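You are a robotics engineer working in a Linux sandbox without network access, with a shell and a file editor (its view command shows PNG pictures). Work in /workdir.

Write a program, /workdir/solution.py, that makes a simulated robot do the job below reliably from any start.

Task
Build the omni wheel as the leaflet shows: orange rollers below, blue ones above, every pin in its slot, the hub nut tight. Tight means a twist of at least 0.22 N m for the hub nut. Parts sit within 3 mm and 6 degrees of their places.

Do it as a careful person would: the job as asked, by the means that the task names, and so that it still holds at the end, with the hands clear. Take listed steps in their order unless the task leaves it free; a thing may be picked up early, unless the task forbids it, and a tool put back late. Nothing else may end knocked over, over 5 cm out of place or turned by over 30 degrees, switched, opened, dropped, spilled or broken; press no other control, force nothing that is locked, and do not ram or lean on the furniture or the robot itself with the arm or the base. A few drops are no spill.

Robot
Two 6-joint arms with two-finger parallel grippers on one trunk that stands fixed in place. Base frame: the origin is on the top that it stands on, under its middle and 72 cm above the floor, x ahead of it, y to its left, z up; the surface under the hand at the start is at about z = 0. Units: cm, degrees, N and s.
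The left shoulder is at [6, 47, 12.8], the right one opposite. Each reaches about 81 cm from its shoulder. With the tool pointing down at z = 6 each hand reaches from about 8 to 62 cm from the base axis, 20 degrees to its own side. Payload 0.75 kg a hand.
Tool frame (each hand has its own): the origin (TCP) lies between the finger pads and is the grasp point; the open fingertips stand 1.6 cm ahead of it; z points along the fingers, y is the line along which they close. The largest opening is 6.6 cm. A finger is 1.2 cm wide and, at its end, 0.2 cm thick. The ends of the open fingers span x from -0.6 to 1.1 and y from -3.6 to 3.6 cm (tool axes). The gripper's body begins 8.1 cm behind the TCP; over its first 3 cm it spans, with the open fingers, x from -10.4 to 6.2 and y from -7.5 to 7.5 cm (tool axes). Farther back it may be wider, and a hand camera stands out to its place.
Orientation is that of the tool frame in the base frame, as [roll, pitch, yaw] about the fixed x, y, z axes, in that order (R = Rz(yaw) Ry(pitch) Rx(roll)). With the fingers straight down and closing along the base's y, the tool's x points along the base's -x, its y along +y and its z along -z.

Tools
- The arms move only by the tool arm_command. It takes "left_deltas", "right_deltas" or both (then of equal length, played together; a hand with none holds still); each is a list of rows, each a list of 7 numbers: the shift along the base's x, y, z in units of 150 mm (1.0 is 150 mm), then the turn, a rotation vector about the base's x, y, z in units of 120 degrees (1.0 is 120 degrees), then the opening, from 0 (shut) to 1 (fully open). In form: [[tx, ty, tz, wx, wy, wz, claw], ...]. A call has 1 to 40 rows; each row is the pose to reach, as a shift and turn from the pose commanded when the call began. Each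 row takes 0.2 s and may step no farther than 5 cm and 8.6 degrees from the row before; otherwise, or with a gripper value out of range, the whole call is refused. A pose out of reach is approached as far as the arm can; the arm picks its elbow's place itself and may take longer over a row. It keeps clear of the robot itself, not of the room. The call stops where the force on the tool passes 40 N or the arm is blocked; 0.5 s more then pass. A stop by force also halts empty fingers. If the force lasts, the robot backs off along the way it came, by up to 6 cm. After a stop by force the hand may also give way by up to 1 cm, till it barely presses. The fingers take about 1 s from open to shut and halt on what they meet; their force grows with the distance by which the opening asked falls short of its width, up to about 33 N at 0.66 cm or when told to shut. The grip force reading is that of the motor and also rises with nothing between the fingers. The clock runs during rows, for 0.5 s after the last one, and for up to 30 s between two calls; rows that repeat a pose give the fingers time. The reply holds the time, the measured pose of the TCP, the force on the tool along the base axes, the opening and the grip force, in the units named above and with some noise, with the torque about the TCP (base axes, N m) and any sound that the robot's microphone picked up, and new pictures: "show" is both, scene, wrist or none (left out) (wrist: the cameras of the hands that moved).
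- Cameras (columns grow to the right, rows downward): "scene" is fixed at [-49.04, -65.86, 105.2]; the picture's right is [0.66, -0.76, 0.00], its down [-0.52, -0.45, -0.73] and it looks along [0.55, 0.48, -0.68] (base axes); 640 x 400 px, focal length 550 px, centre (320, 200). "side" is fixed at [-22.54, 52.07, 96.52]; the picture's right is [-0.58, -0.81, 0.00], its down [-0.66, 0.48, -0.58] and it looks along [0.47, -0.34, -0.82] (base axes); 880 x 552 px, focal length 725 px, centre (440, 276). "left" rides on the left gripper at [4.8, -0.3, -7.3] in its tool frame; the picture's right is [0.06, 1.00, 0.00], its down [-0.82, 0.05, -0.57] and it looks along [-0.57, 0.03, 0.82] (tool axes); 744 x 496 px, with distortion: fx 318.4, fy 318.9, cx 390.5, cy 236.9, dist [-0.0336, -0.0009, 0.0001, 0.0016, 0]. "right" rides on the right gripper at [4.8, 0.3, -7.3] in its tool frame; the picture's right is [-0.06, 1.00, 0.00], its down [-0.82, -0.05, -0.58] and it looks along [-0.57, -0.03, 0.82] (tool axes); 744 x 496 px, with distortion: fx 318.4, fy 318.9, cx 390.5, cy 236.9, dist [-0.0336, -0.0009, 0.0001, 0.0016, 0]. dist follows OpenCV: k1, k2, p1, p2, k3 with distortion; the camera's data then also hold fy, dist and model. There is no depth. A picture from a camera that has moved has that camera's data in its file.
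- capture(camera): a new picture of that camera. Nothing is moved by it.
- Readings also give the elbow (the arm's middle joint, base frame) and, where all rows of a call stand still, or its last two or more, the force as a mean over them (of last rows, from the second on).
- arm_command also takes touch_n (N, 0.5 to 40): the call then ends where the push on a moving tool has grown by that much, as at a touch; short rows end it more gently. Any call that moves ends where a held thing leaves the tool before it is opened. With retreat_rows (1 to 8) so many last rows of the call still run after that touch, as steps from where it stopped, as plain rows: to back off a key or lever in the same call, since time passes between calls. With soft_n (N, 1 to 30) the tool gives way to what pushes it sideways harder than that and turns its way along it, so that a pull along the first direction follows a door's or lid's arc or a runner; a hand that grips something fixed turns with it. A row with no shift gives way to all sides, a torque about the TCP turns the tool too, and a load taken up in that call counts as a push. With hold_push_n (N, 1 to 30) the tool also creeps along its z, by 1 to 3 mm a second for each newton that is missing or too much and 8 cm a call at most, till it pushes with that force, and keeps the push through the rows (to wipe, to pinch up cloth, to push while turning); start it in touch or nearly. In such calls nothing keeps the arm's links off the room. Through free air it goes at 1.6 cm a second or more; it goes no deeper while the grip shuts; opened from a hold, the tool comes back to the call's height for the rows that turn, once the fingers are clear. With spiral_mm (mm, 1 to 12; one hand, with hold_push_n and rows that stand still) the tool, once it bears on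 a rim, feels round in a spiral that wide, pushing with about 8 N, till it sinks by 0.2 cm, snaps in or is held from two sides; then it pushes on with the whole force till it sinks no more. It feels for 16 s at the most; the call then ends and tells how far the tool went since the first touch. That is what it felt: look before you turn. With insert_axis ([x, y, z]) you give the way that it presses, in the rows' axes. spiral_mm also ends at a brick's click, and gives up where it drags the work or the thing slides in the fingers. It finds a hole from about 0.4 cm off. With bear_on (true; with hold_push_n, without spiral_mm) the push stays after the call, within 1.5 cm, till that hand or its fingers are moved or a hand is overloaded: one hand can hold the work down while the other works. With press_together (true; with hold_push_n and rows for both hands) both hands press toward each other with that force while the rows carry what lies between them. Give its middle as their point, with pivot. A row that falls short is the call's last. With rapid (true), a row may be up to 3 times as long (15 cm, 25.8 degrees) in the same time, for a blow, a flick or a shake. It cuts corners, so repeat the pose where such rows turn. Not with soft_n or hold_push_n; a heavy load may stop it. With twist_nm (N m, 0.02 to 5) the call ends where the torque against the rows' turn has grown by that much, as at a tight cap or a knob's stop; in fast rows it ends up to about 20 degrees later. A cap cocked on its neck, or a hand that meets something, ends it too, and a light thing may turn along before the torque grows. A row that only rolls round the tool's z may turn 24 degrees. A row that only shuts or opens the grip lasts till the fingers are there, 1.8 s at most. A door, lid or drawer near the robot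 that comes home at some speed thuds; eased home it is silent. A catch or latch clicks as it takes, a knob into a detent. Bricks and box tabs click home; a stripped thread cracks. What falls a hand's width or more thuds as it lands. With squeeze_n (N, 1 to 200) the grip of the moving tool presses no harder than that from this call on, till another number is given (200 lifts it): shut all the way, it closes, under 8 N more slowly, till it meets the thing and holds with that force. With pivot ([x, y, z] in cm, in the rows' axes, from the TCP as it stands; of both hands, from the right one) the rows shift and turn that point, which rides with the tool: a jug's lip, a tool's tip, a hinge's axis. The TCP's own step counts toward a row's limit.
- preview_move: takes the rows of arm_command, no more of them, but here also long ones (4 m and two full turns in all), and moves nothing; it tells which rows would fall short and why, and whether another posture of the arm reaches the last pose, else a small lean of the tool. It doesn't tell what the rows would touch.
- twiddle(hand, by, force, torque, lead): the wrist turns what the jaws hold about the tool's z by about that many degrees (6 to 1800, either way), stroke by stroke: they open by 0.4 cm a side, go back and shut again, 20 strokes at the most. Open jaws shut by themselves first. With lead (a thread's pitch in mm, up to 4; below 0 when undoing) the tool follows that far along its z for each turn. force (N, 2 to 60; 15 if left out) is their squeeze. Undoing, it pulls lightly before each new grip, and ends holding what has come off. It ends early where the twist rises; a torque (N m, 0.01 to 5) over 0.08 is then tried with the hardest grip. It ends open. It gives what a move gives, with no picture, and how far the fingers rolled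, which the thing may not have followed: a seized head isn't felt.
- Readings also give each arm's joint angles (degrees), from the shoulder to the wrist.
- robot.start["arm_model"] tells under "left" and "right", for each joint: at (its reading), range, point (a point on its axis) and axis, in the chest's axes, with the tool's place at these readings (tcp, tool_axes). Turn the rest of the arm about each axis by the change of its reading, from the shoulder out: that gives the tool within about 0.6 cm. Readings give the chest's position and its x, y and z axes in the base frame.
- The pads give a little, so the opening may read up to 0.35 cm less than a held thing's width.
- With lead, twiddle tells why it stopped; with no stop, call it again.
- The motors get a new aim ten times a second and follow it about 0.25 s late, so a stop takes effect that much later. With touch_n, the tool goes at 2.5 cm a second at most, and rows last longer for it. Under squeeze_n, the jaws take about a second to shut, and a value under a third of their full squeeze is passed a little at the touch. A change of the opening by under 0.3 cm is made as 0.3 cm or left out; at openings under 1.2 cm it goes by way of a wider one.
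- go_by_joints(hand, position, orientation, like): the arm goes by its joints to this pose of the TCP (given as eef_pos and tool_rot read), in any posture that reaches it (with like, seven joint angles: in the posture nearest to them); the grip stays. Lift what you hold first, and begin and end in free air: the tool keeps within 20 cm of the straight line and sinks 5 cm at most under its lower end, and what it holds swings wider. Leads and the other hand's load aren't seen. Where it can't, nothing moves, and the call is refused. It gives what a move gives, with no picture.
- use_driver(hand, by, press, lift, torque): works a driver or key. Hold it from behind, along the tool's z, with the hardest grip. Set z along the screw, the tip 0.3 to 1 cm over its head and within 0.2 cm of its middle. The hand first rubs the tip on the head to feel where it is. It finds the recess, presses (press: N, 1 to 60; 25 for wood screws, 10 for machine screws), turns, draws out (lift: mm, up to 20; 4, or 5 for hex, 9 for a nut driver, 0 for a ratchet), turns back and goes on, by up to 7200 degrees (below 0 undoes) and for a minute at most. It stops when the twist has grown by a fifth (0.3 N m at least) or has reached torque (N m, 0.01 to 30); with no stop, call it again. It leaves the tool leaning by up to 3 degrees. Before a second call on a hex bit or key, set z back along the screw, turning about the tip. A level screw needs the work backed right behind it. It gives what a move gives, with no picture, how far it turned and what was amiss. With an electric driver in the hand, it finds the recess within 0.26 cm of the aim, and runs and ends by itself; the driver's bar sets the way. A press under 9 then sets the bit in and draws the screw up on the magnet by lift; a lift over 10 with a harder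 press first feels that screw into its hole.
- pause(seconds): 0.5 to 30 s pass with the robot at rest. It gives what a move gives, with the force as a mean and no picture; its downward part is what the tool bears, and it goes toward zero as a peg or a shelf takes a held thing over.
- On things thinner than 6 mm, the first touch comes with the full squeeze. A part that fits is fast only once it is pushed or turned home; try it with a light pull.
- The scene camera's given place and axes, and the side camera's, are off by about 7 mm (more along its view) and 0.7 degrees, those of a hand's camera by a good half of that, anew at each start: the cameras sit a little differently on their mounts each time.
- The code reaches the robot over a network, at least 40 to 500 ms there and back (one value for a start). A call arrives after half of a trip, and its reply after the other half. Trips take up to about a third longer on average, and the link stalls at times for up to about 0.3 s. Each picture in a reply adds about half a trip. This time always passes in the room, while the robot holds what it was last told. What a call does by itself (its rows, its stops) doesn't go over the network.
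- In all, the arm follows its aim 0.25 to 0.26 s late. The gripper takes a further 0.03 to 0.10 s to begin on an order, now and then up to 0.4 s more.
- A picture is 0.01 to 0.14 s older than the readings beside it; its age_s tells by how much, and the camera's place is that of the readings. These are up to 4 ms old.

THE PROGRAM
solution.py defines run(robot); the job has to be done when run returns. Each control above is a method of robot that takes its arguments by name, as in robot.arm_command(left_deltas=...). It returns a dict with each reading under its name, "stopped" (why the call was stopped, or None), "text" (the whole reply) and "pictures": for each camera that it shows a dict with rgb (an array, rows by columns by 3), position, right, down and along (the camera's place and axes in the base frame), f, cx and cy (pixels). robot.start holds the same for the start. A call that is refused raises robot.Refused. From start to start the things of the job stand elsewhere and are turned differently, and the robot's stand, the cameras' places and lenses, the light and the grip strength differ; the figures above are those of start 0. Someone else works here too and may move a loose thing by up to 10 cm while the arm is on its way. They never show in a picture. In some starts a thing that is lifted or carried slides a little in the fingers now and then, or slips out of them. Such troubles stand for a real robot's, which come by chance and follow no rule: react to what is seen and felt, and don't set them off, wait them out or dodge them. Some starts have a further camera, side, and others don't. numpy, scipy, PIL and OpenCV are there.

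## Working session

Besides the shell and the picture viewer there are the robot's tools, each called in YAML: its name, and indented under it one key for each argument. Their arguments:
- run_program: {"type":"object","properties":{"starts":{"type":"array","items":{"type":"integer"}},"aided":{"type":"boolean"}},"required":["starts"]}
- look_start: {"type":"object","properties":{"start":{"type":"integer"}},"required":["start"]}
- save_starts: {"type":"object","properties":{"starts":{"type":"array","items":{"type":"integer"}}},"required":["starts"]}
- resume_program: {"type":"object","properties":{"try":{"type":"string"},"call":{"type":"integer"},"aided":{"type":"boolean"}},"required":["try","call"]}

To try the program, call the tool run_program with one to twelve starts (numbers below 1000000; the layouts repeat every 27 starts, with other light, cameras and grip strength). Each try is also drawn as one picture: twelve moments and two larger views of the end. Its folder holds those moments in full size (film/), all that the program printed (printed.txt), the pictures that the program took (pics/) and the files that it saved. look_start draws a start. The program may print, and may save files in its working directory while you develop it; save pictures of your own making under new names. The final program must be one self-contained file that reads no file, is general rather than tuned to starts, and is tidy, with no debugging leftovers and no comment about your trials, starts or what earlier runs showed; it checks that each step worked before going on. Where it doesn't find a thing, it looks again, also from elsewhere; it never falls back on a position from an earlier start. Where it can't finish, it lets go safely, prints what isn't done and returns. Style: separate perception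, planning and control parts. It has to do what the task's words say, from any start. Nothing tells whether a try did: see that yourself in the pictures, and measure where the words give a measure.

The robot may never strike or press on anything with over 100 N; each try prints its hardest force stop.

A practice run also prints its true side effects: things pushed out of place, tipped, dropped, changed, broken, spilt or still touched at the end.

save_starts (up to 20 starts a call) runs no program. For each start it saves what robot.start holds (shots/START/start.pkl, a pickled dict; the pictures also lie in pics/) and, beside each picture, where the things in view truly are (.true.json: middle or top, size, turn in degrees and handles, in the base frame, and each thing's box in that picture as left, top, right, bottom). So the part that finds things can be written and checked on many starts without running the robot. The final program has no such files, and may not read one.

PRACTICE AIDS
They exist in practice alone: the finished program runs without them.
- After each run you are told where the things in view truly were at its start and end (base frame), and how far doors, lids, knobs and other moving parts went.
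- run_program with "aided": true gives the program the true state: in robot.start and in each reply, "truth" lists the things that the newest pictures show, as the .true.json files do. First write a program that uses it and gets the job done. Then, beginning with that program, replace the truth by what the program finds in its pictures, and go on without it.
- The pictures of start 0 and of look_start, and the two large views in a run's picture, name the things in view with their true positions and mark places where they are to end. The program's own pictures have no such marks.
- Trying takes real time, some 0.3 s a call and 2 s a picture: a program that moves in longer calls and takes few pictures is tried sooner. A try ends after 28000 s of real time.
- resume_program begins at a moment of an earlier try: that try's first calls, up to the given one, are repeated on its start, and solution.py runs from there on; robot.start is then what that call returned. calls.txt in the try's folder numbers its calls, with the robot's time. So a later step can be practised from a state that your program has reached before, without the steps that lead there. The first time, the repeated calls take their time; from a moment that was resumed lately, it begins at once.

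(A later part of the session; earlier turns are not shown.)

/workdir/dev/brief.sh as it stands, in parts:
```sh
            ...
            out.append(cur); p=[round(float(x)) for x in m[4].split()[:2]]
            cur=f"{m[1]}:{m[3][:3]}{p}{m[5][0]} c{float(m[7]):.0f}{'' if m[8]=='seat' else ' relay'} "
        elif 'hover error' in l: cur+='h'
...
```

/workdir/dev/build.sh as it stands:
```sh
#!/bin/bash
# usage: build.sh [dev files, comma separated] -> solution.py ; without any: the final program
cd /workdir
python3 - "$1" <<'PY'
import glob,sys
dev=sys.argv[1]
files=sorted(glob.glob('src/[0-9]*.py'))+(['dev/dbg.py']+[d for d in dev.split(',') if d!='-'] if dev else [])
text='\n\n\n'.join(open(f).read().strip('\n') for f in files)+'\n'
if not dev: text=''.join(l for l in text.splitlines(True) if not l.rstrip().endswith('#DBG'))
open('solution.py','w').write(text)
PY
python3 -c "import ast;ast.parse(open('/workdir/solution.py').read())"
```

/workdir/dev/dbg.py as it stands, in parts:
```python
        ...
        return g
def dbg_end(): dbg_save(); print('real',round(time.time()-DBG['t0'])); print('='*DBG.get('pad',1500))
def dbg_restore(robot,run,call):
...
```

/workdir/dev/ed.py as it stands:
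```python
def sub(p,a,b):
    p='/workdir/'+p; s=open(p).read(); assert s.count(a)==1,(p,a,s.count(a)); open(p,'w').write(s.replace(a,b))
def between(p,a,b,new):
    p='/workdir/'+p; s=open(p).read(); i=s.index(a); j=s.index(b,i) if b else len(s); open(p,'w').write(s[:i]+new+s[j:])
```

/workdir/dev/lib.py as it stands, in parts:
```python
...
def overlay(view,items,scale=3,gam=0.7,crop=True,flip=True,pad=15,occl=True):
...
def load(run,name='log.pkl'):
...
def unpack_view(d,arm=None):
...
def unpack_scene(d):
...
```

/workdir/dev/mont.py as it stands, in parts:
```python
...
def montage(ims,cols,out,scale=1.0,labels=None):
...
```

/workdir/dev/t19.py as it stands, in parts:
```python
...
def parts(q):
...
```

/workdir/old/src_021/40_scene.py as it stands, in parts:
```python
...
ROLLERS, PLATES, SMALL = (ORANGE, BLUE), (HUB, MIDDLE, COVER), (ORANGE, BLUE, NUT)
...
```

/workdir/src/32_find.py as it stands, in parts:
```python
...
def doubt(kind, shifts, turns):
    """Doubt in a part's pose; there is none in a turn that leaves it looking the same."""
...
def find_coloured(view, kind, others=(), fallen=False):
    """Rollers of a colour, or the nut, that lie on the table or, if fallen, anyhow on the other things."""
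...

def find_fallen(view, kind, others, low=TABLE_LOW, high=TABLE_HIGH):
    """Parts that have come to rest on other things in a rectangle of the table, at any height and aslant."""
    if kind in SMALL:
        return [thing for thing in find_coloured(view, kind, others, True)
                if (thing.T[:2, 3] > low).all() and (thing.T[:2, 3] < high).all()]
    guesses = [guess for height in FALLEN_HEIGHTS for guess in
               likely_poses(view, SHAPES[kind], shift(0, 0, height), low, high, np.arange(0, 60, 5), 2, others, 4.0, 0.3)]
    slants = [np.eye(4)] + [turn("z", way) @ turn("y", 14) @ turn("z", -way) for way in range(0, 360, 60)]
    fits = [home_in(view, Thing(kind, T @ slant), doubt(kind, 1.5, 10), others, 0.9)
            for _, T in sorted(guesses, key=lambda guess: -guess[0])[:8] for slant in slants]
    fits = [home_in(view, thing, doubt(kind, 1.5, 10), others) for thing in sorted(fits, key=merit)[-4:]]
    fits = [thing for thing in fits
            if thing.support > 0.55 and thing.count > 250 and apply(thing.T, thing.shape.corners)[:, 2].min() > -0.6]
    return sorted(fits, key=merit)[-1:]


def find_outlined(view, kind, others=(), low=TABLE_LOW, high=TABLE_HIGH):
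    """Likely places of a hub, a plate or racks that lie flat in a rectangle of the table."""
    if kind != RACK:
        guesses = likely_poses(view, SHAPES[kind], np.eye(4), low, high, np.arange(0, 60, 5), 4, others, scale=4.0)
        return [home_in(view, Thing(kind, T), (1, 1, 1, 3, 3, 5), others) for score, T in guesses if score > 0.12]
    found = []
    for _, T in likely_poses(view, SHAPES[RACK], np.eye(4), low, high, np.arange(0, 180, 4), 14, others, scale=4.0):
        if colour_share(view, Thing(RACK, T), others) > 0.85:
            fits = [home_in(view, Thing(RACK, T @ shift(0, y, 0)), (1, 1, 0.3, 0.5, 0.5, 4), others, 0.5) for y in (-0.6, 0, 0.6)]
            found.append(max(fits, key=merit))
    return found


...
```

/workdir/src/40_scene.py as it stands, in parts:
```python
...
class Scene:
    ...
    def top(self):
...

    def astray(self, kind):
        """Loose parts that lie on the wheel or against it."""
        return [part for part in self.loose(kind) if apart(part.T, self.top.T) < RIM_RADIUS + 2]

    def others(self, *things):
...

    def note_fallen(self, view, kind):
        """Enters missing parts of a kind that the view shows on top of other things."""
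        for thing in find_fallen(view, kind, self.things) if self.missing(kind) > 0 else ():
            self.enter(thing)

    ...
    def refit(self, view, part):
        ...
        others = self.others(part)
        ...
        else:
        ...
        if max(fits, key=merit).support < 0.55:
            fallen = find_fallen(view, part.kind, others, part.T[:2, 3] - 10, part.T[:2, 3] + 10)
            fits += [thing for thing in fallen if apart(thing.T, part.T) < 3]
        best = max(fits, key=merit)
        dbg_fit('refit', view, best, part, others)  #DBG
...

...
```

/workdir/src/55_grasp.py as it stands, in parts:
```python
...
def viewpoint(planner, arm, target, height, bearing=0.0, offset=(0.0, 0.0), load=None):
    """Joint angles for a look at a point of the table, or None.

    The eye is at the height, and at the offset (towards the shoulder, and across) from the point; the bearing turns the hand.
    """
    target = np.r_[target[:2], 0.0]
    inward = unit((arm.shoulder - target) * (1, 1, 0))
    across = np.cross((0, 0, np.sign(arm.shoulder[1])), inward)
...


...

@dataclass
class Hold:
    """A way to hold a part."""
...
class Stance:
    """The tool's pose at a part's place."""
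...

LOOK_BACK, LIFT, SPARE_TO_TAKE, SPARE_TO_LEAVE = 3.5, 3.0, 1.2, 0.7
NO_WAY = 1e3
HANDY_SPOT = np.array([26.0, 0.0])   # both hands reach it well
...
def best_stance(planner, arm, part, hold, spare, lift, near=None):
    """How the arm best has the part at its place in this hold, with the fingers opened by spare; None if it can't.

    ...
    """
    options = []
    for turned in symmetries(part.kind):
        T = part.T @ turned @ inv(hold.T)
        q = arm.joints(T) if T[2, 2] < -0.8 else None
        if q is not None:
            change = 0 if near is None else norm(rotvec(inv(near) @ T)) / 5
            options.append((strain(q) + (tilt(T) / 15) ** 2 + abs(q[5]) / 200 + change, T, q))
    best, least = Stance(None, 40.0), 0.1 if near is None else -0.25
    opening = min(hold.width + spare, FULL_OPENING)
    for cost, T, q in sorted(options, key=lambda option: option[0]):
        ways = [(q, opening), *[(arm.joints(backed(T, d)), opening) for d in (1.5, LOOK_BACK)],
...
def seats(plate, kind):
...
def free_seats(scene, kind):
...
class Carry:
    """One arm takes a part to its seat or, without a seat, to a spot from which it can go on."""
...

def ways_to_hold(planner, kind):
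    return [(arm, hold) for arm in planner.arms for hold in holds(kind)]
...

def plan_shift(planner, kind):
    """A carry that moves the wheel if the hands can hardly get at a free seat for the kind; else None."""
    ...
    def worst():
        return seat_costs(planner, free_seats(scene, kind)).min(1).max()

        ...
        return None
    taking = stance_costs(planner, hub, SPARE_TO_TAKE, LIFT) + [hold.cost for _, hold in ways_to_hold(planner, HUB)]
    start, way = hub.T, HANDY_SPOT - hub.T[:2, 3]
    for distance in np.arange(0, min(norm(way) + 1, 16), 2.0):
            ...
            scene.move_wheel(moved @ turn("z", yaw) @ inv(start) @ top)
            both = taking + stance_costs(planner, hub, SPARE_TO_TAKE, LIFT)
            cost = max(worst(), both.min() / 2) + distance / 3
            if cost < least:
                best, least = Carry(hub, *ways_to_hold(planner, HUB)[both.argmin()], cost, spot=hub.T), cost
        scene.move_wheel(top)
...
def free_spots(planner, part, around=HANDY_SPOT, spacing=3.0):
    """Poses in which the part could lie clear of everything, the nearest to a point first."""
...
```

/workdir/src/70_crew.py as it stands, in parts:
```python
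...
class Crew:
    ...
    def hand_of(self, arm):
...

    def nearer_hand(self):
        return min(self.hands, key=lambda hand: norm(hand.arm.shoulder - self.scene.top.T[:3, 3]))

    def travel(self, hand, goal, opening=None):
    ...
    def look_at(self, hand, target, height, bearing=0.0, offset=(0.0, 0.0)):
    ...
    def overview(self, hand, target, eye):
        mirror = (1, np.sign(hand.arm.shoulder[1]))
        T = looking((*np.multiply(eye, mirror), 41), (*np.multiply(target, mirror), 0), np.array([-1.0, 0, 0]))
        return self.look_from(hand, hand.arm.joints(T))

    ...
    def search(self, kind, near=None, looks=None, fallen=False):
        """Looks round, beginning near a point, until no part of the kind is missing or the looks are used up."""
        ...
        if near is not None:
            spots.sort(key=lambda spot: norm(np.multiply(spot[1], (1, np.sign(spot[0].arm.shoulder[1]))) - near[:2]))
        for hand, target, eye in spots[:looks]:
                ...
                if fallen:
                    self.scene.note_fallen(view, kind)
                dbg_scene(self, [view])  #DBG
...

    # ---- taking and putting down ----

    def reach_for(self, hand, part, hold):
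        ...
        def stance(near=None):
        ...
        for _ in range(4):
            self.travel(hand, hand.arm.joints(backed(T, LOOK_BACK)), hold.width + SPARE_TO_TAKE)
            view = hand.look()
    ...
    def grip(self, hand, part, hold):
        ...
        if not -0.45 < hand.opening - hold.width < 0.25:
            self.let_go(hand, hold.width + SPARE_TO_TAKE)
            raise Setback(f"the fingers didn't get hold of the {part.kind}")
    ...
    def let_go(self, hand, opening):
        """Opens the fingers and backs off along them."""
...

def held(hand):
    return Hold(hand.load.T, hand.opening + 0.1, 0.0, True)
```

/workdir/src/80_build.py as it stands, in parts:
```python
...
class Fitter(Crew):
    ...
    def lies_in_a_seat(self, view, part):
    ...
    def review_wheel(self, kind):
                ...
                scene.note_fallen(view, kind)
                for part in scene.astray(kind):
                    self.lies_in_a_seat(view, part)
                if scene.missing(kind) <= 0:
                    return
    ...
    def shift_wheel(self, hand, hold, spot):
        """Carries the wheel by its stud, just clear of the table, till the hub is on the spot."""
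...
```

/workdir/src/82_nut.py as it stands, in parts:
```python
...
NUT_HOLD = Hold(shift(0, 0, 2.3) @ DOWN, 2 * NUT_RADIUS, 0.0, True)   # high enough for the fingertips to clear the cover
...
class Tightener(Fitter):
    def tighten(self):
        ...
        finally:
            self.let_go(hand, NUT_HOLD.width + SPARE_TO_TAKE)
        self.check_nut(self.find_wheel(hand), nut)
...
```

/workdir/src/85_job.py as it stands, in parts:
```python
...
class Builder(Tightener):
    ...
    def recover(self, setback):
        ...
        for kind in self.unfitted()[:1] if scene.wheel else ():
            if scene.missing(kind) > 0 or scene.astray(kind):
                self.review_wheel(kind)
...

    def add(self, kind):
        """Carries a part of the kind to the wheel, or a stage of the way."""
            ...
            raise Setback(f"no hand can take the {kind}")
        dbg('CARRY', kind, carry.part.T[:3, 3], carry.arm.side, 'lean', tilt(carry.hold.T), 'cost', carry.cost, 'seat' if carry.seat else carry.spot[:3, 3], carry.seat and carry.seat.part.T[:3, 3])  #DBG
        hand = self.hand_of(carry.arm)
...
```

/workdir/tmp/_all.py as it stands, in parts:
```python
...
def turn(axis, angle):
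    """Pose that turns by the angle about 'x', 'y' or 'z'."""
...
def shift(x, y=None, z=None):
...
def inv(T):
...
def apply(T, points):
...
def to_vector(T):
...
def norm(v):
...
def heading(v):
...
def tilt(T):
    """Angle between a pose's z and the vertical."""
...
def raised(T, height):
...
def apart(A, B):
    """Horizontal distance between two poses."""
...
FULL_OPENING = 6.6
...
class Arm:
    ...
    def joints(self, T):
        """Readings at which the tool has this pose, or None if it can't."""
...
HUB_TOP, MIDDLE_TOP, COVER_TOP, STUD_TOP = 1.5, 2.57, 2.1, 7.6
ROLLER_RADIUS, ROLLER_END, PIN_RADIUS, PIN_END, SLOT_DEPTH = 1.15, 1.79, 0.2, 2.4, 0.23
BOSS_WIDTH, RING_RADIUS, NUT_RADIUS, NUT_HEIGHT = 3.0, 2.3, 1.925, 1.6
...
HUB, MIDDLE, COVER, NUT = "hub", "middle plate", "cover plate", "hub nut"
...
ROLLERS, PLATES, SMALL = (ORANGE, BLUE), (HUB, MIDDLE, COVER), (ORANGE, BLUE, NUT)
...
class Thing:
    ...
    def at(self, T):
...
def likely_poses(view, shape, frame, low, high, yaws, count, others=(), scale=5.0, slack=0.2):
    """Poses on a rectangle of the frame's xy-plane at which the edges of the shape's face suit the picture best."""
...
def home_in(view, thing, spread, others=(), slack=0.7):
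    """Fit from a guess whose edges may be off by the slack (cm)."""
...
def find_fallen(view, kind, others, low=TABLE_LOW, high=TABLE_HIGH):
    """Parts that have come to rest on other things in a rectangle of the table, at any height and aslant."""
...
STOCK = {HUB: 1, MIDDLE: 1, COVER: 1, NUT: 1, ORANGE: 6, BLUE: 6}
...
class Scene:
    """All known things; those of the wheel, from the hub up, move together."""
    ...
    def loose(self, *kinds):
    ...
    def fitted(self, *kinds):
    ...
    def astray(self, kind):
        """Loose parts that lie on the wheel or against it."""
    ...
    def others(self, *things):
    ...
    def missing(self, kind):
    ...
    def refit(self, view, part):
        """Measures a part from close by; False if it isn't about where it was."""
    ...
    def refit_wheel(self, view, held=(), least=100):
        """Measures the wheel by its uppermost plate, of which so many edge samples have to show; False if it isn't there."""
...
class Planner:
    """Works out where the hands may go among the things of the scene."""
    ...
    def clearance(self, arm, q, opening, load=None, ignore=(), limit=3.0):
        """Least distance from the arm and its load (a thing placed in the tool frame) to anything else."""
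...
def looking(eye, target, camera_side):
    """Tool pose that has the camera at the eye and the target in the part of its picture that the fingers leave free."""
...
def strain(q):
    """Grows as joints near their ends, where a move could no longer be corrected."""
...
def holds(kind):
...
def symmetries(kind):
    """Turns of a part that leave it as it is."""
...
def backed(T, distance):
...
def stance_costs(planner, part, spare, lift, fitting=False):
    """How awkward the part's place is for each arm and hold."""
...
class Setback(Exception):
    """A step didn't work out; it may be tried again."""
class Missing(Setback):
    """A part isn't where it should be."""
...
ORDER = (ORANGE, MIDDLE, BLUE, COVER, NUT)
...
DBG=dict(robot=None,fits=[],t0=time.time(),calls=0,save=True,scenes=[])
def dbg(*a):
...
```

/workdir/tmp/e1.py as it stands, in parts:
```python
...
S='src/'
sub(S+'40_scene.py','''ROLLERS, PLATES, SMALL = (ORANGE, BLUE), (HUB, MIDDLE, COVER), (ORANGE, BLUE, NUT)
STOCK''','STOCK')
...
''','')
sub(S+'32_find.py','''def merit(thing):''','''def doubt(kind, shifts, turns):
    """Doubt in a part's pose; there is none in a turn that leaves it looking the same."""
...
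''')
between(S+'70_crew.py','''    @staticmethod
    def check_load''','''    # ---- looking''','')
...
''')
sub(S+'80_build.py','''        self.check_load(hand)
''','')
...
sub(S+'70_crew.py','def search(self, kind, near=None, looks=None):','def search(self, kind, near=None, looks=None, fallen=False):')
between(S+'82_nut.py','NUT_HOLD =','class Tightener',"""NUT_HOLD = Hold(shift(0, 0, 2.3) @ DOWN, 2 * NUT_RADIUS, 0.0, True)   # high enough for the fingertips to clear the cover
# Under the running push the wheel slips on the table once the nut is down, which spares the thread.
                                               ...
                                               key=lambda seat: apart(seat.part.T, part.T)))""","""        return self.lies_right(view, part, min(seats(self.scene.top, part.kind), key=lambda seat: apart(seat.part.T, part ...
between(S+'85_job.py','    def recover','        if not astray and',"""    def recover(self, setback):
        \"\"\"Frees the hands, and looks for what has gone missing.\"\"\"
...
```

View /workdir/tmp/a.png

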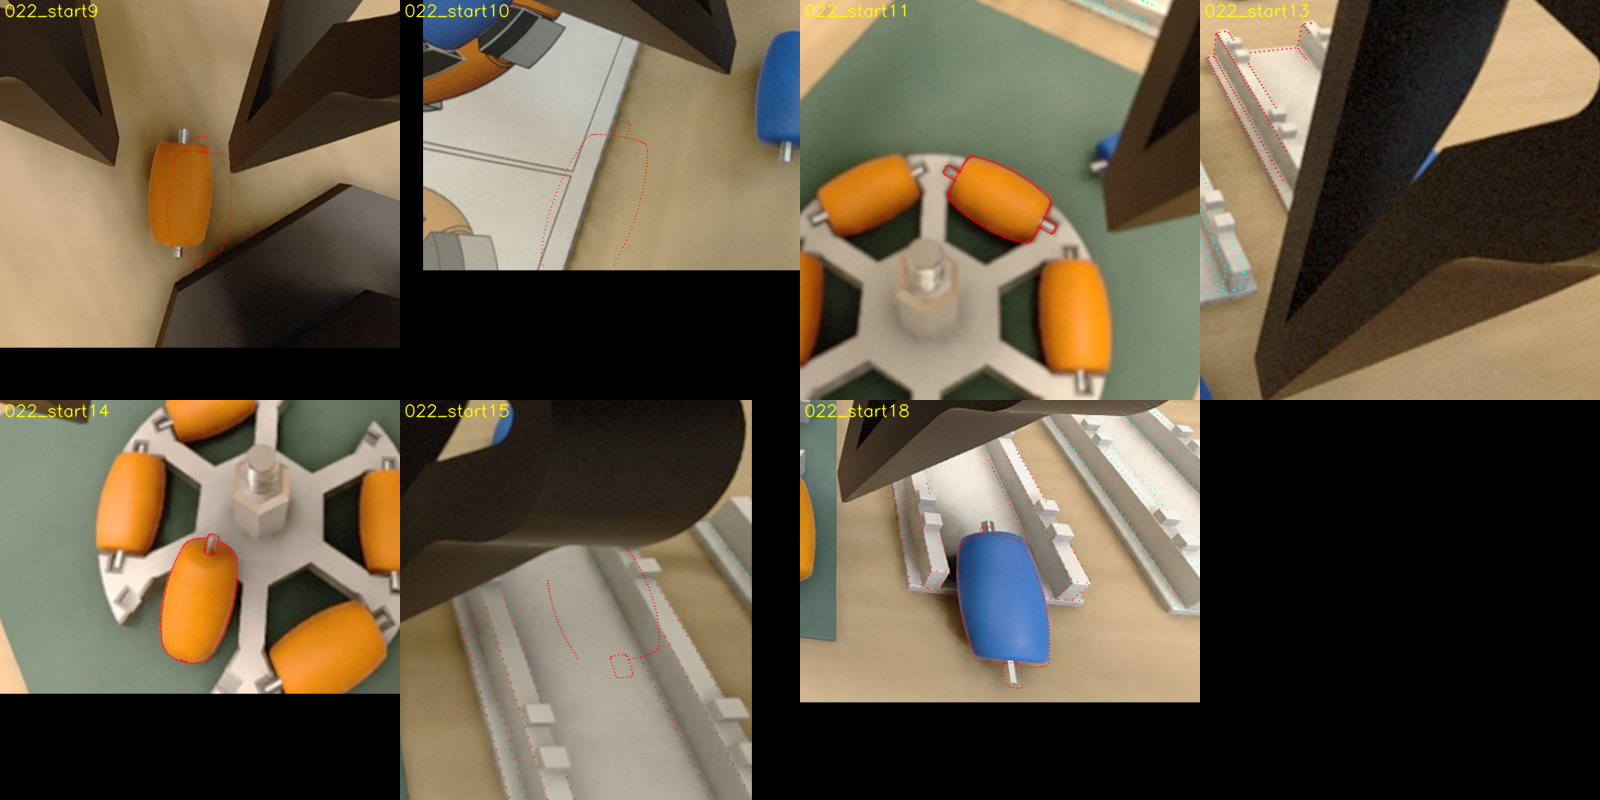

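```bash
cd /workdir && cat > dev/t42.py <<'EOF'
exec(open('/workdir/dev/lib.py').read())
def why(pl,part,H,spare):
    out=[]
    for arm in pl.arms:
        for hi,hold in enumerate(H):
            for turned in symmetries(part.kind):
                T=part.T@turned@inv(hold.T)
                q=arm.joints(T) if T[2,2]<-0.8 else None
                if q is None: continue
                ways=[arm.joints(backed(T,3.5)),arm.joints(raised(T,3))]
                op=min(hold.width+spare,6.6)
                room=pl.clearance(arm,q,op,ignore=[part])
                who=min(pl.fixtures+pl.scene.others(part),key=lambda t:Planner.clearance(type('P',(),dict(fixtures=[t],scene=Scene()))(),arm,q,op)) if room>-0.5 else None
                out.append((round(room,2),arm.side,hold.width,round(tilt(hold.T)),round(tilt(T)),round(strain(q),1),[w is not None and round(strain(w),1) for w in ways],who and who.kind))
    return sorted(out,key=lambda o:-o[0])
for run,fix in (('022_start9',None),('022_start10',(51.2,8.9,1.2)),('022_start11',None),('022_start13',(26.2,-34.4,1.8)),('022_start14',None),('022_start15',(36.2,-26.0,1.55)),('022_start18',None)):
    L=load(run); sc,arms=unpack_scene(L['scenes'][-1]); pl=Planner(arms,sc)
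    kind=[k for k in ORDER if len(sc.fitted(k))<STOCK[k]][0]
    for part in (sc.astray(kind) or sc.loose(kind)):
        if fix: part.T=shift(*fix)@turn('z',heading(part.T[:3,0]))
        t=time.time(); c=stance_costs(pl,part,1.2,3)
        print(run,part.T[:3,3],'cost',c.min().round(1),'%.1fs'%(time.time()-t))
        o=why(pl,part,holds(kind),1.2)
        for w in (2.3,4.8): print('   ',[x for x in o if abs(x[2]-w)<.1][:2])
EOF
python3 dev/t42.py 2>&1 | sed 's/np.float64//g'
```

```text
022_start9 [ 7.91 33.98  1.25] cost 1000.0 0.3s
    [((0.03), 'left', 2.3, 27, 31, 0.2, [0.0, 0.1], 'mast'), ((-0.11), 'left', 2.3, 27, 33, 0.1, [0.0, 0.0], 'mast')]
    [((-0.63), 'left', 4.8, 10, 35, 0.5, [0.0, 0.3], None), ((-0.82), 'left', 4.8, 19, 34, 0.6, [0.1, 0.3], None)]
022_start10 [51.2  8.9  1.2] cost 7.3 0.1s
    [((-0.42), 'left', 2.3, 0, 30, 1.5, [1.5, 0.9], 'leaflet'), ((-0.42), 'left', 2.3, 0, 30, 0.0, [0.0, 0.0], 'leaflet')]
    [((0.19), 'left', 4.8, 0, 30, 0.0, [0.0, 0.0], 'leaflet'), ((0.19), 'left', 4.8, 10, 30, 0.0, [0.0, 0.0], 'leaflet')]
022_start11 [31.06 -4.82  1.95] cost 3.1 0.7s
    [((0.48), 'right', 2.3, 10, 30, 1.5, [0.1, 0.0], 'hub'), ((0.48), 'right', 2.3, 10, 30, 5.6, [4.9, 3.6], 'hub')]
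    [((-0.43), 'right', 4.8, 27, 14, 0.0, [0.0, 0.0], 'hub'), ((-0.44), 'right', 4.8, 0, 12, 0.1, [0.1, 0.1], 'hub')]
022_start11 [30.32  6.57  1.48] cost 1000.0 0.3s
    [((-0.23), 'left', 2.3, 10, 27, 4.9, [4.4, 4.1], 'rack'), ((-0.24), 'left', 2.3, 0, 36, 4.5, [3.7, 3.8], 'rack')]
    [((-0.74), 'left', 4.8, 19, 34, 0.0, [1.6, 0.0], None), ((-0.75), 'left', 4.8, 19, 33, 3.4, [False, 107.0], None)]
022_start13 [ 26.2 -34.4   1.8] cost 6.9 0.3s
    [((0.2), 'right', 2.3, 0, 20, 0.0, [0.0, 0.0], 'rack'), ((0.2), 'right', 2.3, 0, 20, 0.0, [0.0, 0.0], 'rack')]
    [((-0.16), 'right', 4.8, 27, 32, 0.0, [0.0, 0.0], 'rack'), ((-0.17), 'right', 4.8, 0, 30, 0.0, [0.0, 0.0], 'rack')]
022_start14 [28.7  -7.34  1.89] cost 1000.0 0.1s
    [((-0.31), 'left', 2.3, 19, 21, 113.5, [False, False], 'hub'), ((-0.31), 'right', 2.3, 19, 21, 0.0, [0.0, 0.0], 'hub')]
    []
022_start15 [ 36.2  -26.     1.55] cost 3.3 0.3s
    [((0.28), 'right', 2.3, 0, 0, 0.6, [0.6, 0.6], 'rack'), ((0.28), 'right', 2.3, 0, 0, 0.0, [0.0, 0.0], 'rack')]
    [((0.12), 'right', 4.8, 27, 17, 0.0, [0.0, 0.0], 'rack'), ((0.11), 'right', 4.8, 0, 15, 0.0, [0.0, 0.0], 'rack')]
022_start18 [ 23.69 -15.25   1.16] cost 1000.0 0.2s
    [((-0.04), 'right', 2.3, 10, 11, 0.0, [0.0, 0.0], 'rack'), ((-0.07), 'right', 2.3, 0, 18, 0.0, [0.0, 0.0], 'rack')]
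    [((-0.11), 'right', 4.8, 0, 14, 0.0, [0.0, 0.0], 'mast'), ((-0.11), 'right', 4.8, 10, 14, 0.0, [0.0, 0.0], 'mast')]
022_start18 [ 34.97 -16.75   1.54] cost 1000.0 0.1s
    [((0.05), 'right', 2.3, 27, 21, 4.4, [4.0, 3.7], 'rack'), ((-0.07), 'right', 2.3, 27, 19, 3.9, [3.6, 3.4], 'rack')]
    []
```

```bash
cd /workdir && cat > tmp/t16.py <<'EOF'
exec(open('/workdir/dev/lib.py').read())
L=load('022_start16')
ims=[]
for i in (101,102,103):
    f=L['fits'][i]; v=unpack_view(f['view']); sc,_=unpack_scene(L['scenes'][-1]); oth=[t for t in sc.things if t.kind!=MIDDLE]
    t=time.time(); r=find_fallen(v,MIDDLE,oth); print([(x.T[:3,3],tilt(x.T),x.support,x.count) for x in r],time.time()-t)
    ims.append(overlay(v,r,1,crop=False))
for s in L['scenes']:
    m=[t for t in s['things'] if t[0]==MIDDLE and t[1][0,3]>55]
    if m and s['views']:
        print(m[0][1],m[0][2:]); ims.append(overlay(unpack_view(s['views'][0]),[Thing(MIDDLE,m[0][1])],1,crop=False)); break
montage(ims,2,'/workdir/tmp/a.png',1.0)
EOF
python3 tmp/t16.py
```

```text
[] 12.003519058227539
[] 13.74988603591919
[] 11.4016854763031
```

View /workdir/tmp/a.png

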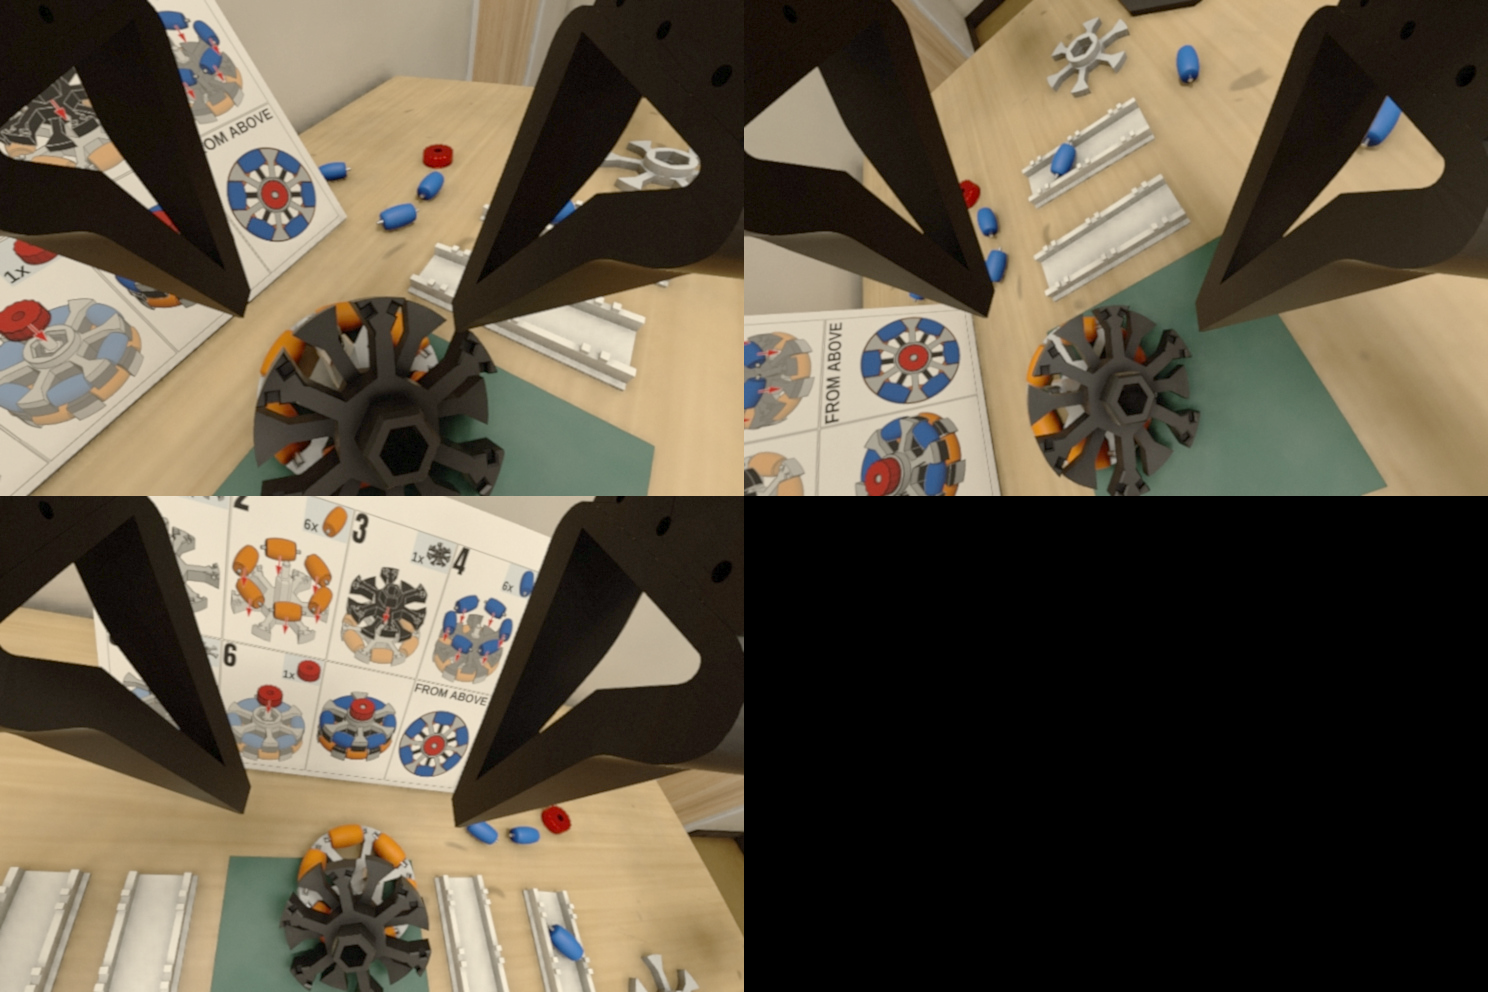

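```bash
cd /workdir && cat > tmp/e2.py <<'EOF'
import sys; sys.path.insert(0,'/workdir/dev')
from ed import *
S='src/'
between(S+'32_find.py','def find_fallen(','def find_outlined(','''def find_fallen(view, kind, others, point):
    """Parts that have come to rest on other things, at any height and aslant; plates are looked for near the point."""
    if kind in SMALL:
        return find_coloured(view, kind, others, fallen=True)
    slants = [np.eye(4)] + [turn("z", way) @ turn("y", angle) for angle in (12, 25) for way in range(0, 360, 45)]
    guesses = [guess for height in np.arange(-1.4, 8, 1.5) for slant in slants for guess in
               likely_poses(view, SHAPES[kind], shift(*point[:2], height) @ slant, (-18, -18), (18, 18),
                            np.arange(0, 60, 6), 1, others, scale=3.5, slack=0.25)]
    fits = [home_in(view, Thing(kind, T), doubt(kind, 1.5, 10), others, 0.9)
            for _, T in sorted(guesses, key=lambda guess: -guess[0])[:30] if -1.5 < T[2, 3] < 9]
    fits = [home_in(view, thing, doubt(kind, 1.5, 10), others) for thing in sorted(fits, key=merit)[-4:]]
    fits = [thing for thing in fits
            if thing.support > 0.57 and thing.count > 300 and apply(thing.T, thing.shape.corners)[:, 2].min() > -0.6]
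    return sorted(fits, key=merit)[-1:]


''')
sub(S+'40_scene.py','''    def note_fallen(self, view, kind):
        """Enters missing parts of a kind that the view shows on top of other things."""
        for thing in find_fallen(view, kind, self.things) if''','''    def note_fallen(self, view, kind, point):
        """Enters missing parts of a kind that the view, aimed at the point, shows on top of other things."""
        for thing in find_fallen(view, kind, self.things, point) if''')
sub(S+'40_scene.py','''            fallen = find_fallen(view, part.kind, others, part.T[:2, 3] - 10, part.T[:2, 3] + 10)
            fits += [thing for thing in fallen if apart(thing.T, part.T) < 3]
''','''            fits += [thing for thing in find_fallen(view, part.kind, others, part.T[:3, 3]) if apart(thing.T, part.T) < 3]
''')
sub(S+'40_scene.py','''    def astray(self, kind):
        """Loose parts that lie on the wheel or against it."""
        return [part for part in self.loose(kind) if apart(part.T, self.top.T) < RIM_RADIUS + 2]
''','''    def astray(self):
        """Loose parts that lie on the wheel or against it."""
        return [part for part in self.loose(*STOCK)
                if apart(part.T, self.top.T) < RIM_RADIUS + (2 if part.kind in SMALL else RIM_RADIUS)]
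''')
sub(S+'80_build.py','scene.note_fallen(view, kind)','scene.note_fallen(view, kind, scene.top.T[:3, 3])')
sub(S+'70_crew.py','self.scene.note_fallen(view, kind)','self.scene.note_fallen(view, kind, mirrored(hand.arm, target))')
sub(S+'70_crew.py','''        mirror = (1, np.sign(hand.arm.shoulder[1]))
        T = looking((*np.multiply(eye, mirror), 41), (*np.multiply(target, mirror), 0), np.array([-1.0, 0, 0]))
''','''        T = looking((*mirrored(hand.arm, eye), 41), (*mirrored(hand.arm, target), 0), np.array([-1.0, 0, 0]))
''')
sub(S+'70_crew.py','norm(np.multiply(spot[1], (1, np.sign(spot[0].arm.shoulder[1]))) - near[:2])','norm(mirrored(spot[0].arm, spot[1]) - near[:2])')
sub(S+'70_crew.py','''def held(hand):''','''def mirrored(arm, point):
    """A point of the table's left half, or its mirror image for the right arm."""
    return np.multiply(point, (1, np.sign(arm.shoulder[1])))


def held(hand):''')
EOF
python3 tmp/e2.py && python3 - <<'EOF'
s=open('/workdir/tmp/t16.py').read()
s=s.replace("find_fallen(v,MIDDLE,oth)","find_fallen(v,MIDDLE,oth,sc.top.T[:3,3])")
open('/workdir/tmp/t16.py','w').write(s)
EOF
python3 tmp/t16.py
```

```text
[(array([35.5 , -1.6 ,  4.46]), 43.66902826475151, 0.6969513796728549, 1007)] 11.913466453552246
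[(array([35.57, -1.77,  4.41]), 43.68559679480873, 0.7000071017284616, 1230)] 13.35105299949646
[(array([35.49, -1.57,  4.41]), 43.54218864336313, 0.6741593338761884, 1180)] 13.789083242416382
```

```bash
cd /workdir && cat > tmp/e3.py <<'EOF'
import sys; sys.path.insert(0,'/workdir/dev')
from ed import *
S='src/'; G=S+'55_grasp.py'
sub(S+'32_find.py','for angle in (12, 25)','for angle in (14, 32)')
sub(G,'''    """Joint angles for a look at a point of the table, or None.

    The eye is at the height, and at the offset (towards the shoulder, and across) from the point; the bearing turns the hand.
    """
    target = np.r_[target[:2], 0.0]
''','''    """Joint angles for a look at a point, or None.

    The eye is at the height over the point, and at the offset from it (toward the shoulder, and across); the bearing turns the hand.
    """
''')
between(G,'@dataclass\nclass Hold','@dataclass\nclass Stance','''LOOK_BACK, LIFT = 3.5, 3.0   # how far the hand backs off from a part to look at it, and lifts it
SPARE_TO_TAKE, SPARE_TO_LEAVE = 1.2, 0.7   # how much wider than a part the fingers open
LEANS = (0, 10, -10, 19, -19, 27, -27)


@dataclass
class Hold:
    """A way to hold a part."""
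    T: np.ndarray        # the part's pose in the tool frame
    width: float
    cost: float
    fits: bool           # whether the part can go into the wheel from this hold
    bold: bool = False   # whether the fingers open only a little, lean far and may graze things

    def opening(self, spare=SPARE_TO_TAKE):
        return min(self.width + (0.6 if self.bold else spare), FULL_OPENING)


def holds(kind, leans=LEANS):
    def hold(lean, depth, yaw, height, width, cost=0.0, fits=True, x=0.33):
        T = shift(x, 0, 1.62 - depth) @ turn("y", 180 + lean) @ turn("z", yaw) @ shift(0, 0, -height)
        return Hold(T, width, cost + (lean / 15) ** 2, fits)

    if kind in ROLLERS:
        return ([hold(lean, 0.55, 0, 0, 2 * ROLLER_RADIUS) for lean in leans]
                + [hold(lean, 0.5, 90, 0, 2 * PIN_END, 6, False) for lean in leans])
    if kind == MIDDLE:
        return [hold(lean, 0.55, 90, 3.55, BOSS_WIDTH) for lean in leans]
    if kind == COVER:
        return [hold(lean, 0.55, 0, 1.78 + abs(lean) / 150, 2 * RING_RADIUS) for lean in leans]
    if kind == HUB:
        return [hold(lean, 0.7, 0, STUD_TOP - 0.4, 1.0) for lean in leans]
    return [hold(lean, 0.6, 0, 0.95, 2 * NUT_RADIUS, fits=lean == 0, x=0.33 if lean else 0.0) for lean in leans]


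def bold_holds(kind):
    """Less sure holds for a part that lies awkwardly: also shallower, or off the middle of a roller's body."""
    return [Hold(shift(0, 0, shallower) @ hold.T @ shift(along, 0, 0), hold.width,
                 hold.cost + 2 + 20 * shallower ** 2 + 2 * abs(along), False, True)
            for hold in holds(kind, (*LEANS, 34, -34))
            for shallower, along in (itertools.product((0, 0.3, 0.55), (0, 0.9, -0.9))
                                     if kind in ROLLERS and hold.fits else ((0, 0), (0.25, 0)))]


def symmetries(kind, most_roll=30):
    """Turns of a part that leave it as it is."""
    if kind in ROLLERS:
        return [turn("z", flip) @ turn("x", roll) for flip in (0, 180) for roll in range(-most_roll, most_roll + 1, 5)]
    return [turn("z", yaw) for yaw in range(0, 360, 15 if kind == NUT else 60)]


''')
sub(G,'''LOOK_BACK, LIFT, SPARE_TO_TAKE, SPARE_TO_LEAVE = 3.5, 3.0, 1.2, 0.7
''','')
sub(G,'''    options = []
    for turned in symmetries(part.kind):
        T = part.T @ turned @ inv(hold.T)
        q = arm.joints(T) if T[2, 2] < -0.8 else None
''','''    options, (most_roll, most_tilt) = [], (40, 46) if hold.bold else (30, 37)
    for turned in symmetries(part.kind, most_roll):
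        T = part.T @ turned @ inv(hold.T)
        q = arm.joints(T) if T[2, 2] < 0 and tilt(T) < most_tilt else None
''')
sub(G,'''    best, least = Stance(None, 40.0), 0.1 if near is None else -0.25
    opening = min(hold.width + spare, FULL_OPENING)
''','''    best, least = Stance(None, 45.0), -0.25 if near is not None else -0.15 if hold.bold else 0.1
    opening = hold.opening(spare)
''')
between(G,'def ways_to_hold','def plan_shift','''def ways_to_hold(planner, kind, holds_of=holds):
    return [(arm, hold) for arm in planner.arms for hold in holds_of(kind)]


def stance_costs(planner, part, ways, spare=SPARE_TO_TAKE, lift=LIFT, fitting=False):
    """How awkward the part's place is for each arm and hold."""
    stances = [best_stance(planner, arm, part, hold, spare, lift) if hold.fits or not fitting else None for arm, hold in ways]
    return np.array([stance.cost if stance else NO_WAY for stance in stances])


def taking_costs(planner, part, ways, failed=()):
    """How awkward it is to take the part in each way; ways like those of failed carries count as worse."""
    here = [carry for carry in failed if carry.part.kind == part.kind and apart(carry.part.T, part.T) < 3]
    return stance_costs(planner, part, ways) + [
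        hold.cost + sum(3 if np.allclose(carry.hold.T, hold.T) else 1 for carry in here if carry.arm is arm) for arm, hold in ways]


def seat_costs(planner, seats, ways):
    return np.array([stance_costs(planner, seat.part, ways, SPARE_TO_LEAVE, seat.entry + 0.5, True) for seat in seats])


def plan_carry(planner, parts, seats, failed=(), bold=False):
    """The next carry that gets one of the parts to a seat or nearer to it (without seats, aside); None if there is none."""
    ways = ways_to_hold(planner, parts[0].kind)
    if bold:
        further = ways_to_hold(planner, parts[0].kind, bold_holds)
        ways += [further[k] for k in taking_costs(planner, parts[0], further, failed).argsort()[:8]]
    taking = np.array([taking_costs(planner, part, ways, failed) for part in parts])
    fitting = seat_costs(planner, seats, ways) if seats else np.zeros((1, len(ways)))
    direct = taking[:, None] + fitting[None] + NO_WAY * (not seats)
    i, j = min(zip(*linear_sum_assignment(np.minimum(direct.min(2), 30))), key=lambda pair: direct[pair].min())
    k = direct[i, j].argmin()
    best = Carry(parts[i], *ways[k], direct[i, j, k], seat=seats[j]) if direct[i, j, k] < NO_WAY else None
    if best and best.cost < 14 or taking.min() >= NO_WAY:
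        return best
    i = taking.min(1).argmin() if best is None else i
    for spot in free_spots(planner, parts[i])[:40]:
        leaving = stance_costs(planner, parts[i].at(spot), ways)
        first, second = taking[i] + leaving, leaving + fitting.min(0) + [hold.cost for _, hold in ways]
        cost = first.min() + second.min() + 8
        if cost < (best.cost if best else NO_WAY):
            best = Carry(parts[i], *ways[first.argmin()], cost, spot=spot)
        if second.min() < fitting.min() + 4 and first.min() < taking[i].min() + 3:
            break
    return best


''')
sub(G,'seat_costs(planner, free_seats(scene, kind)).min(1)','seat_costs(planner, free_seats(scene, kind), ways_to_hold(planner, kind)).min(1)')
sub(G,'''    taking = stance_costs(planner, hub, SPARE_TO_TAKE, LIFT) + [hold.cost for _, hold in ways_to_hold(planner, HUB)]
''','''    ways = ways_to_hold(planner, HUB)
    taking = taking_costs(planner, hub, ways)
''')
sub(G,'both = taking + stance_costs(planner, hub, SPARE_TO_TAKE, LIFT)','both = taking + stance_costs(planner, hub, ways)')
sub(G,'*ways_to_hold(planner, HUB)[both.argmin()]','*ways[both.argmin()]')
C=S+'70_crew.py'
sub(C,'LOOK_BACK)), hold.width + SPARE_TO_TAKE)','LOOK_BACK)), hold.opening())')
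sub(C,'self.let_go(hand, hold.width + SPARE_TO_TAKE)','self.let_go(hand, hold.opening())')
sub(S+'80_build.py','self.let_go(hand, hold.width + SPARE_TO_TAKE)','self.let_go(hand, hold.opening())')
sub(S+'82_nut.py','self.let_go(hand, NUT_HOLD.width + SPARE_TO_TAKE)','self.let_go(hand, NUT_HOLD.opening())')
sub(C,'''    def nearer_hand(self):
        return min(self.hands, key=lambda hand: norm(hand.arm.shoulder - self.scene.top.T[:3, 3]))
''','''    def hands_near(self, thing):
        return sorted(self.hands, key=lambda hand: norm(hand.arm.shoulder - thing.T[:3, 3]))

    def nearer_hand(self):
        return self.hands_near(self.scene.top)[0]
''')
sub(C,'''    # ---- taking and putting down''','''    def inspect(self, part):
        """Measures a part from as close as a hand gets, each time from another side; returns the view."""
        for height, hand in itertools.product((14, 18, 24), self.hands_near(part)):
            if view := self.look_at(hand, part.T[:3, 3], height, self.chance.uniform(-50, 50), (3, 0)):
                if not self.scene.refit(view, part):
                    raise Missing(f"the {part.kind} isn't where it was", part)
                return view
        raise Setback(f"no hand gets near the {part.kind}")

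    # ---- taking and putting down''')
sub(S+'80_build.py','''                for part in scene.astray(kind):
                    self.lies_in_a_seat(view, part)
''','')
J=S+'85_job.py'
sub(J,'if scene.missing(kind) > 0 or scene.astray(kind):','if scene.missing(kind) > 0:')
between(J,'    def add(self','        dbg(\'CARRY\'','''    def plan(self, kind):
        """The next carry for a part of the kind, after clearing the wheel and shifting it where that is needed."""
        scene, planner = self.scene, self.planner
        for part in scene.astray():
            if part.kind == kind or len(self.failed) < 2:
                view = self.inspect(part)
                if part.kind == kind and (kind in PLATES or scene.refit_wheel(view)) and self.lies_in_a_seat(view, part):
                    return None
                if part in scene.things and (carry := plan_carry(planner, [part], [], self.failed, bold=True)):
                    return carry
        if not scene.loose(kind):
            self.search(kind, fallen=True)
        if not scene.loose(kind):
            raise Setback(f"no {kind} is to be seen")
        if carry := plan_shift(planner, kind):
            dbg('SHIFT', carry.part.T[:3, 3], to_vector(inv(carry.part.T) @ carry.spot), carry.arm.side, carry.cost)  #DBG
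            self.shift_wheel(self.hand_of(carry.arm), carry.hold, carry.spot)
        carry = plan_carry(planner, scene.loose(kind), free_seats(scene, kind), self.failed)
        if carry is None or carry.cost > 16:
            part = carry.part if carry else self.chance.choice(scene.loose(kind))
            self.inspect(part)
            carry = plan_carry(planner, [part], free_seats(scene, kind), self.failed, bold=True)
        if carry is None:
            raise Setback(f"no hand can take the {kind}")
        return carry

    def add(self, kind):
        """Carries a part of the kind to the wheel, or a stage of the way."""
        if (carry := self.plan(kind)) is None:
            return
''')
sub(J,"'lean', tilt(carry.hold.T), 'cost'","'lean', f'{tilt(carry.hold.T):.0f}' + (f'B{carry.hold.cost:.0f}' if carry.hold.bold else ''), 'cost'")
sub('dev/brief.sh',"c{float(m[7]):.0f}","{'B' if 'B' in m[6] else 'c'}{float(m[7]):.0f}")
EOF
python3 tmp/e3.py && cat > dev/t43.py <<'EOF'
exec(open('/workdir/dev/lib.py').read())
for run,fix in (('022_start9',None),('022_start10',(51.2,8.9,1.2)),('022_start11',None),('022_start13',(26.2,-34.4,1.8)),('022_start14',None),('022_start15',(36.2,-26.0,1.55)),('022_start18',None),('022_start16',1)):
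    L=load(run); sc,arms=unpack_scene(L['scenes'][-1]); pl=Planner(arms,sc)
    kind=[k for k in ORDER if len(sc.fitted(k))<STOCK[k]][0]
    if fix==1:
        sc.things=sc.others(*sc.loose(MIDDLE)); sc.note_fallen(unpack_view(L['fits'][101]['view']),MIDDLE,sc.top.T[:3,3]); fix=None
    for part in (sc.astray() or sc.loose(kind)):
        if fix: part.T=shift(*fix)@turn('z',heading(part.T[:3,0]))
        t=time.time(); c=plan_carry(pl,[part],[] if part in sc.astray() else free_seats(sc,kind),bold=True)
        if c: st=best_stance(pl,c.arm,part,c.hold,1.2,3); room=pl.clearance(c.arm,c.arm.joints(st.T),c.hold.opening(),ignore=[part])
        print(run,part.T[:3,3],c and (c.arm.side,round(c.cost,1),c.hold.bold,c.hold.width,c.hold.T[:3,3],round(tilt(c.hold.T)),'tilt',round(tilt(st.T)),'room',round(room,2),c.spot is not None and c.spot[:2,3]),'%.1fs'%(time.time()-t))
EOF
python3 dev/t43.py | sed 's/np.float64//g'
```

```text
022_start9 [ 7.91 33.98  1.25] ('left', (26.9), True, 2.3, array([1.13, 0.  , 1.48]), 27, 'tilt', 27, 'room', (0.37), array([32., 15.])) 11.7s
022_start10 [51.2  8.9  1.2] ('left', (22.6), True, 4.8, array([0.33, 0.  , 1.37]), 0, 'tilt', 20, 'room', (0.37), array([17., -6.])) 2.8s
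022_start11 [31.06 -4.82  1.95] ('right', (11.2), False, 2.3, array([0.33, 0.  , 1.07]), 0, 'tilt', 12, 'room', (0.33), array([17., -6.])) 6.3s
022_start11 [30.32  6.57  1.48] ('right', (33.4), True, 2.3, array([1.18, 0.  , 1.66]), 19, 'tilt', 16, 'room', (-0.1), array([17., -6.])) 4.0s
022_start13 [ 26.2 -34.4   1.8] ('right', (8.1), False, 2.3, array([0.33, 0.  , 1.07]), 0, 'tilt', 20, 'room', (0.2), False) 4.0s
022_start14 [28.7  -7.34  1.89] ('right', (22.8), True, 2.3, array([-0.52,  0.  ,  1.66]), 19, 'tilt', 21, 'room', (0.27), array([20.,  3.])) 3.3s
022_start15 [ 36.2  -26.     1.55] ('right', (4.4), False, 2.3, array([0.33, 0.  , 1.07]), 0, 'tilt', 0, 'room', (0.28), False) 5.3s
022_start18 [ 23.69 -15.25   1.16] ('right', (16.1), True, 2.3, array([1.22, 0.  , 1.21]), 10, 'tilt', 4, 'room', (0.59), array([20.,  9.])) 4.8s
022_start18 [ 34.97 -16.75   1.54] ('right', (28.8), True, 2.3, array([-0.47,  0.  ,  2.03]), 27, 'tilt', 18, 'room', (0.35), array([14., 18.])) 17.2s
022_start16 [35.5  -1.6   4.46] ('left', (14.4), False, 3.0, array([-0.29,  0.  ,  4.57]), 10, 'tilt', 34, 'room', 3.0, array([14., 12.])) 0.4s
```

```bash
cd /workdir && sed -i "s/DBG.get('pad',1500)/DBG.get('pad',2850)/" dev/dbg.py && dev/build.sh dev/x_drop.py
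```

```text
(no output)
```

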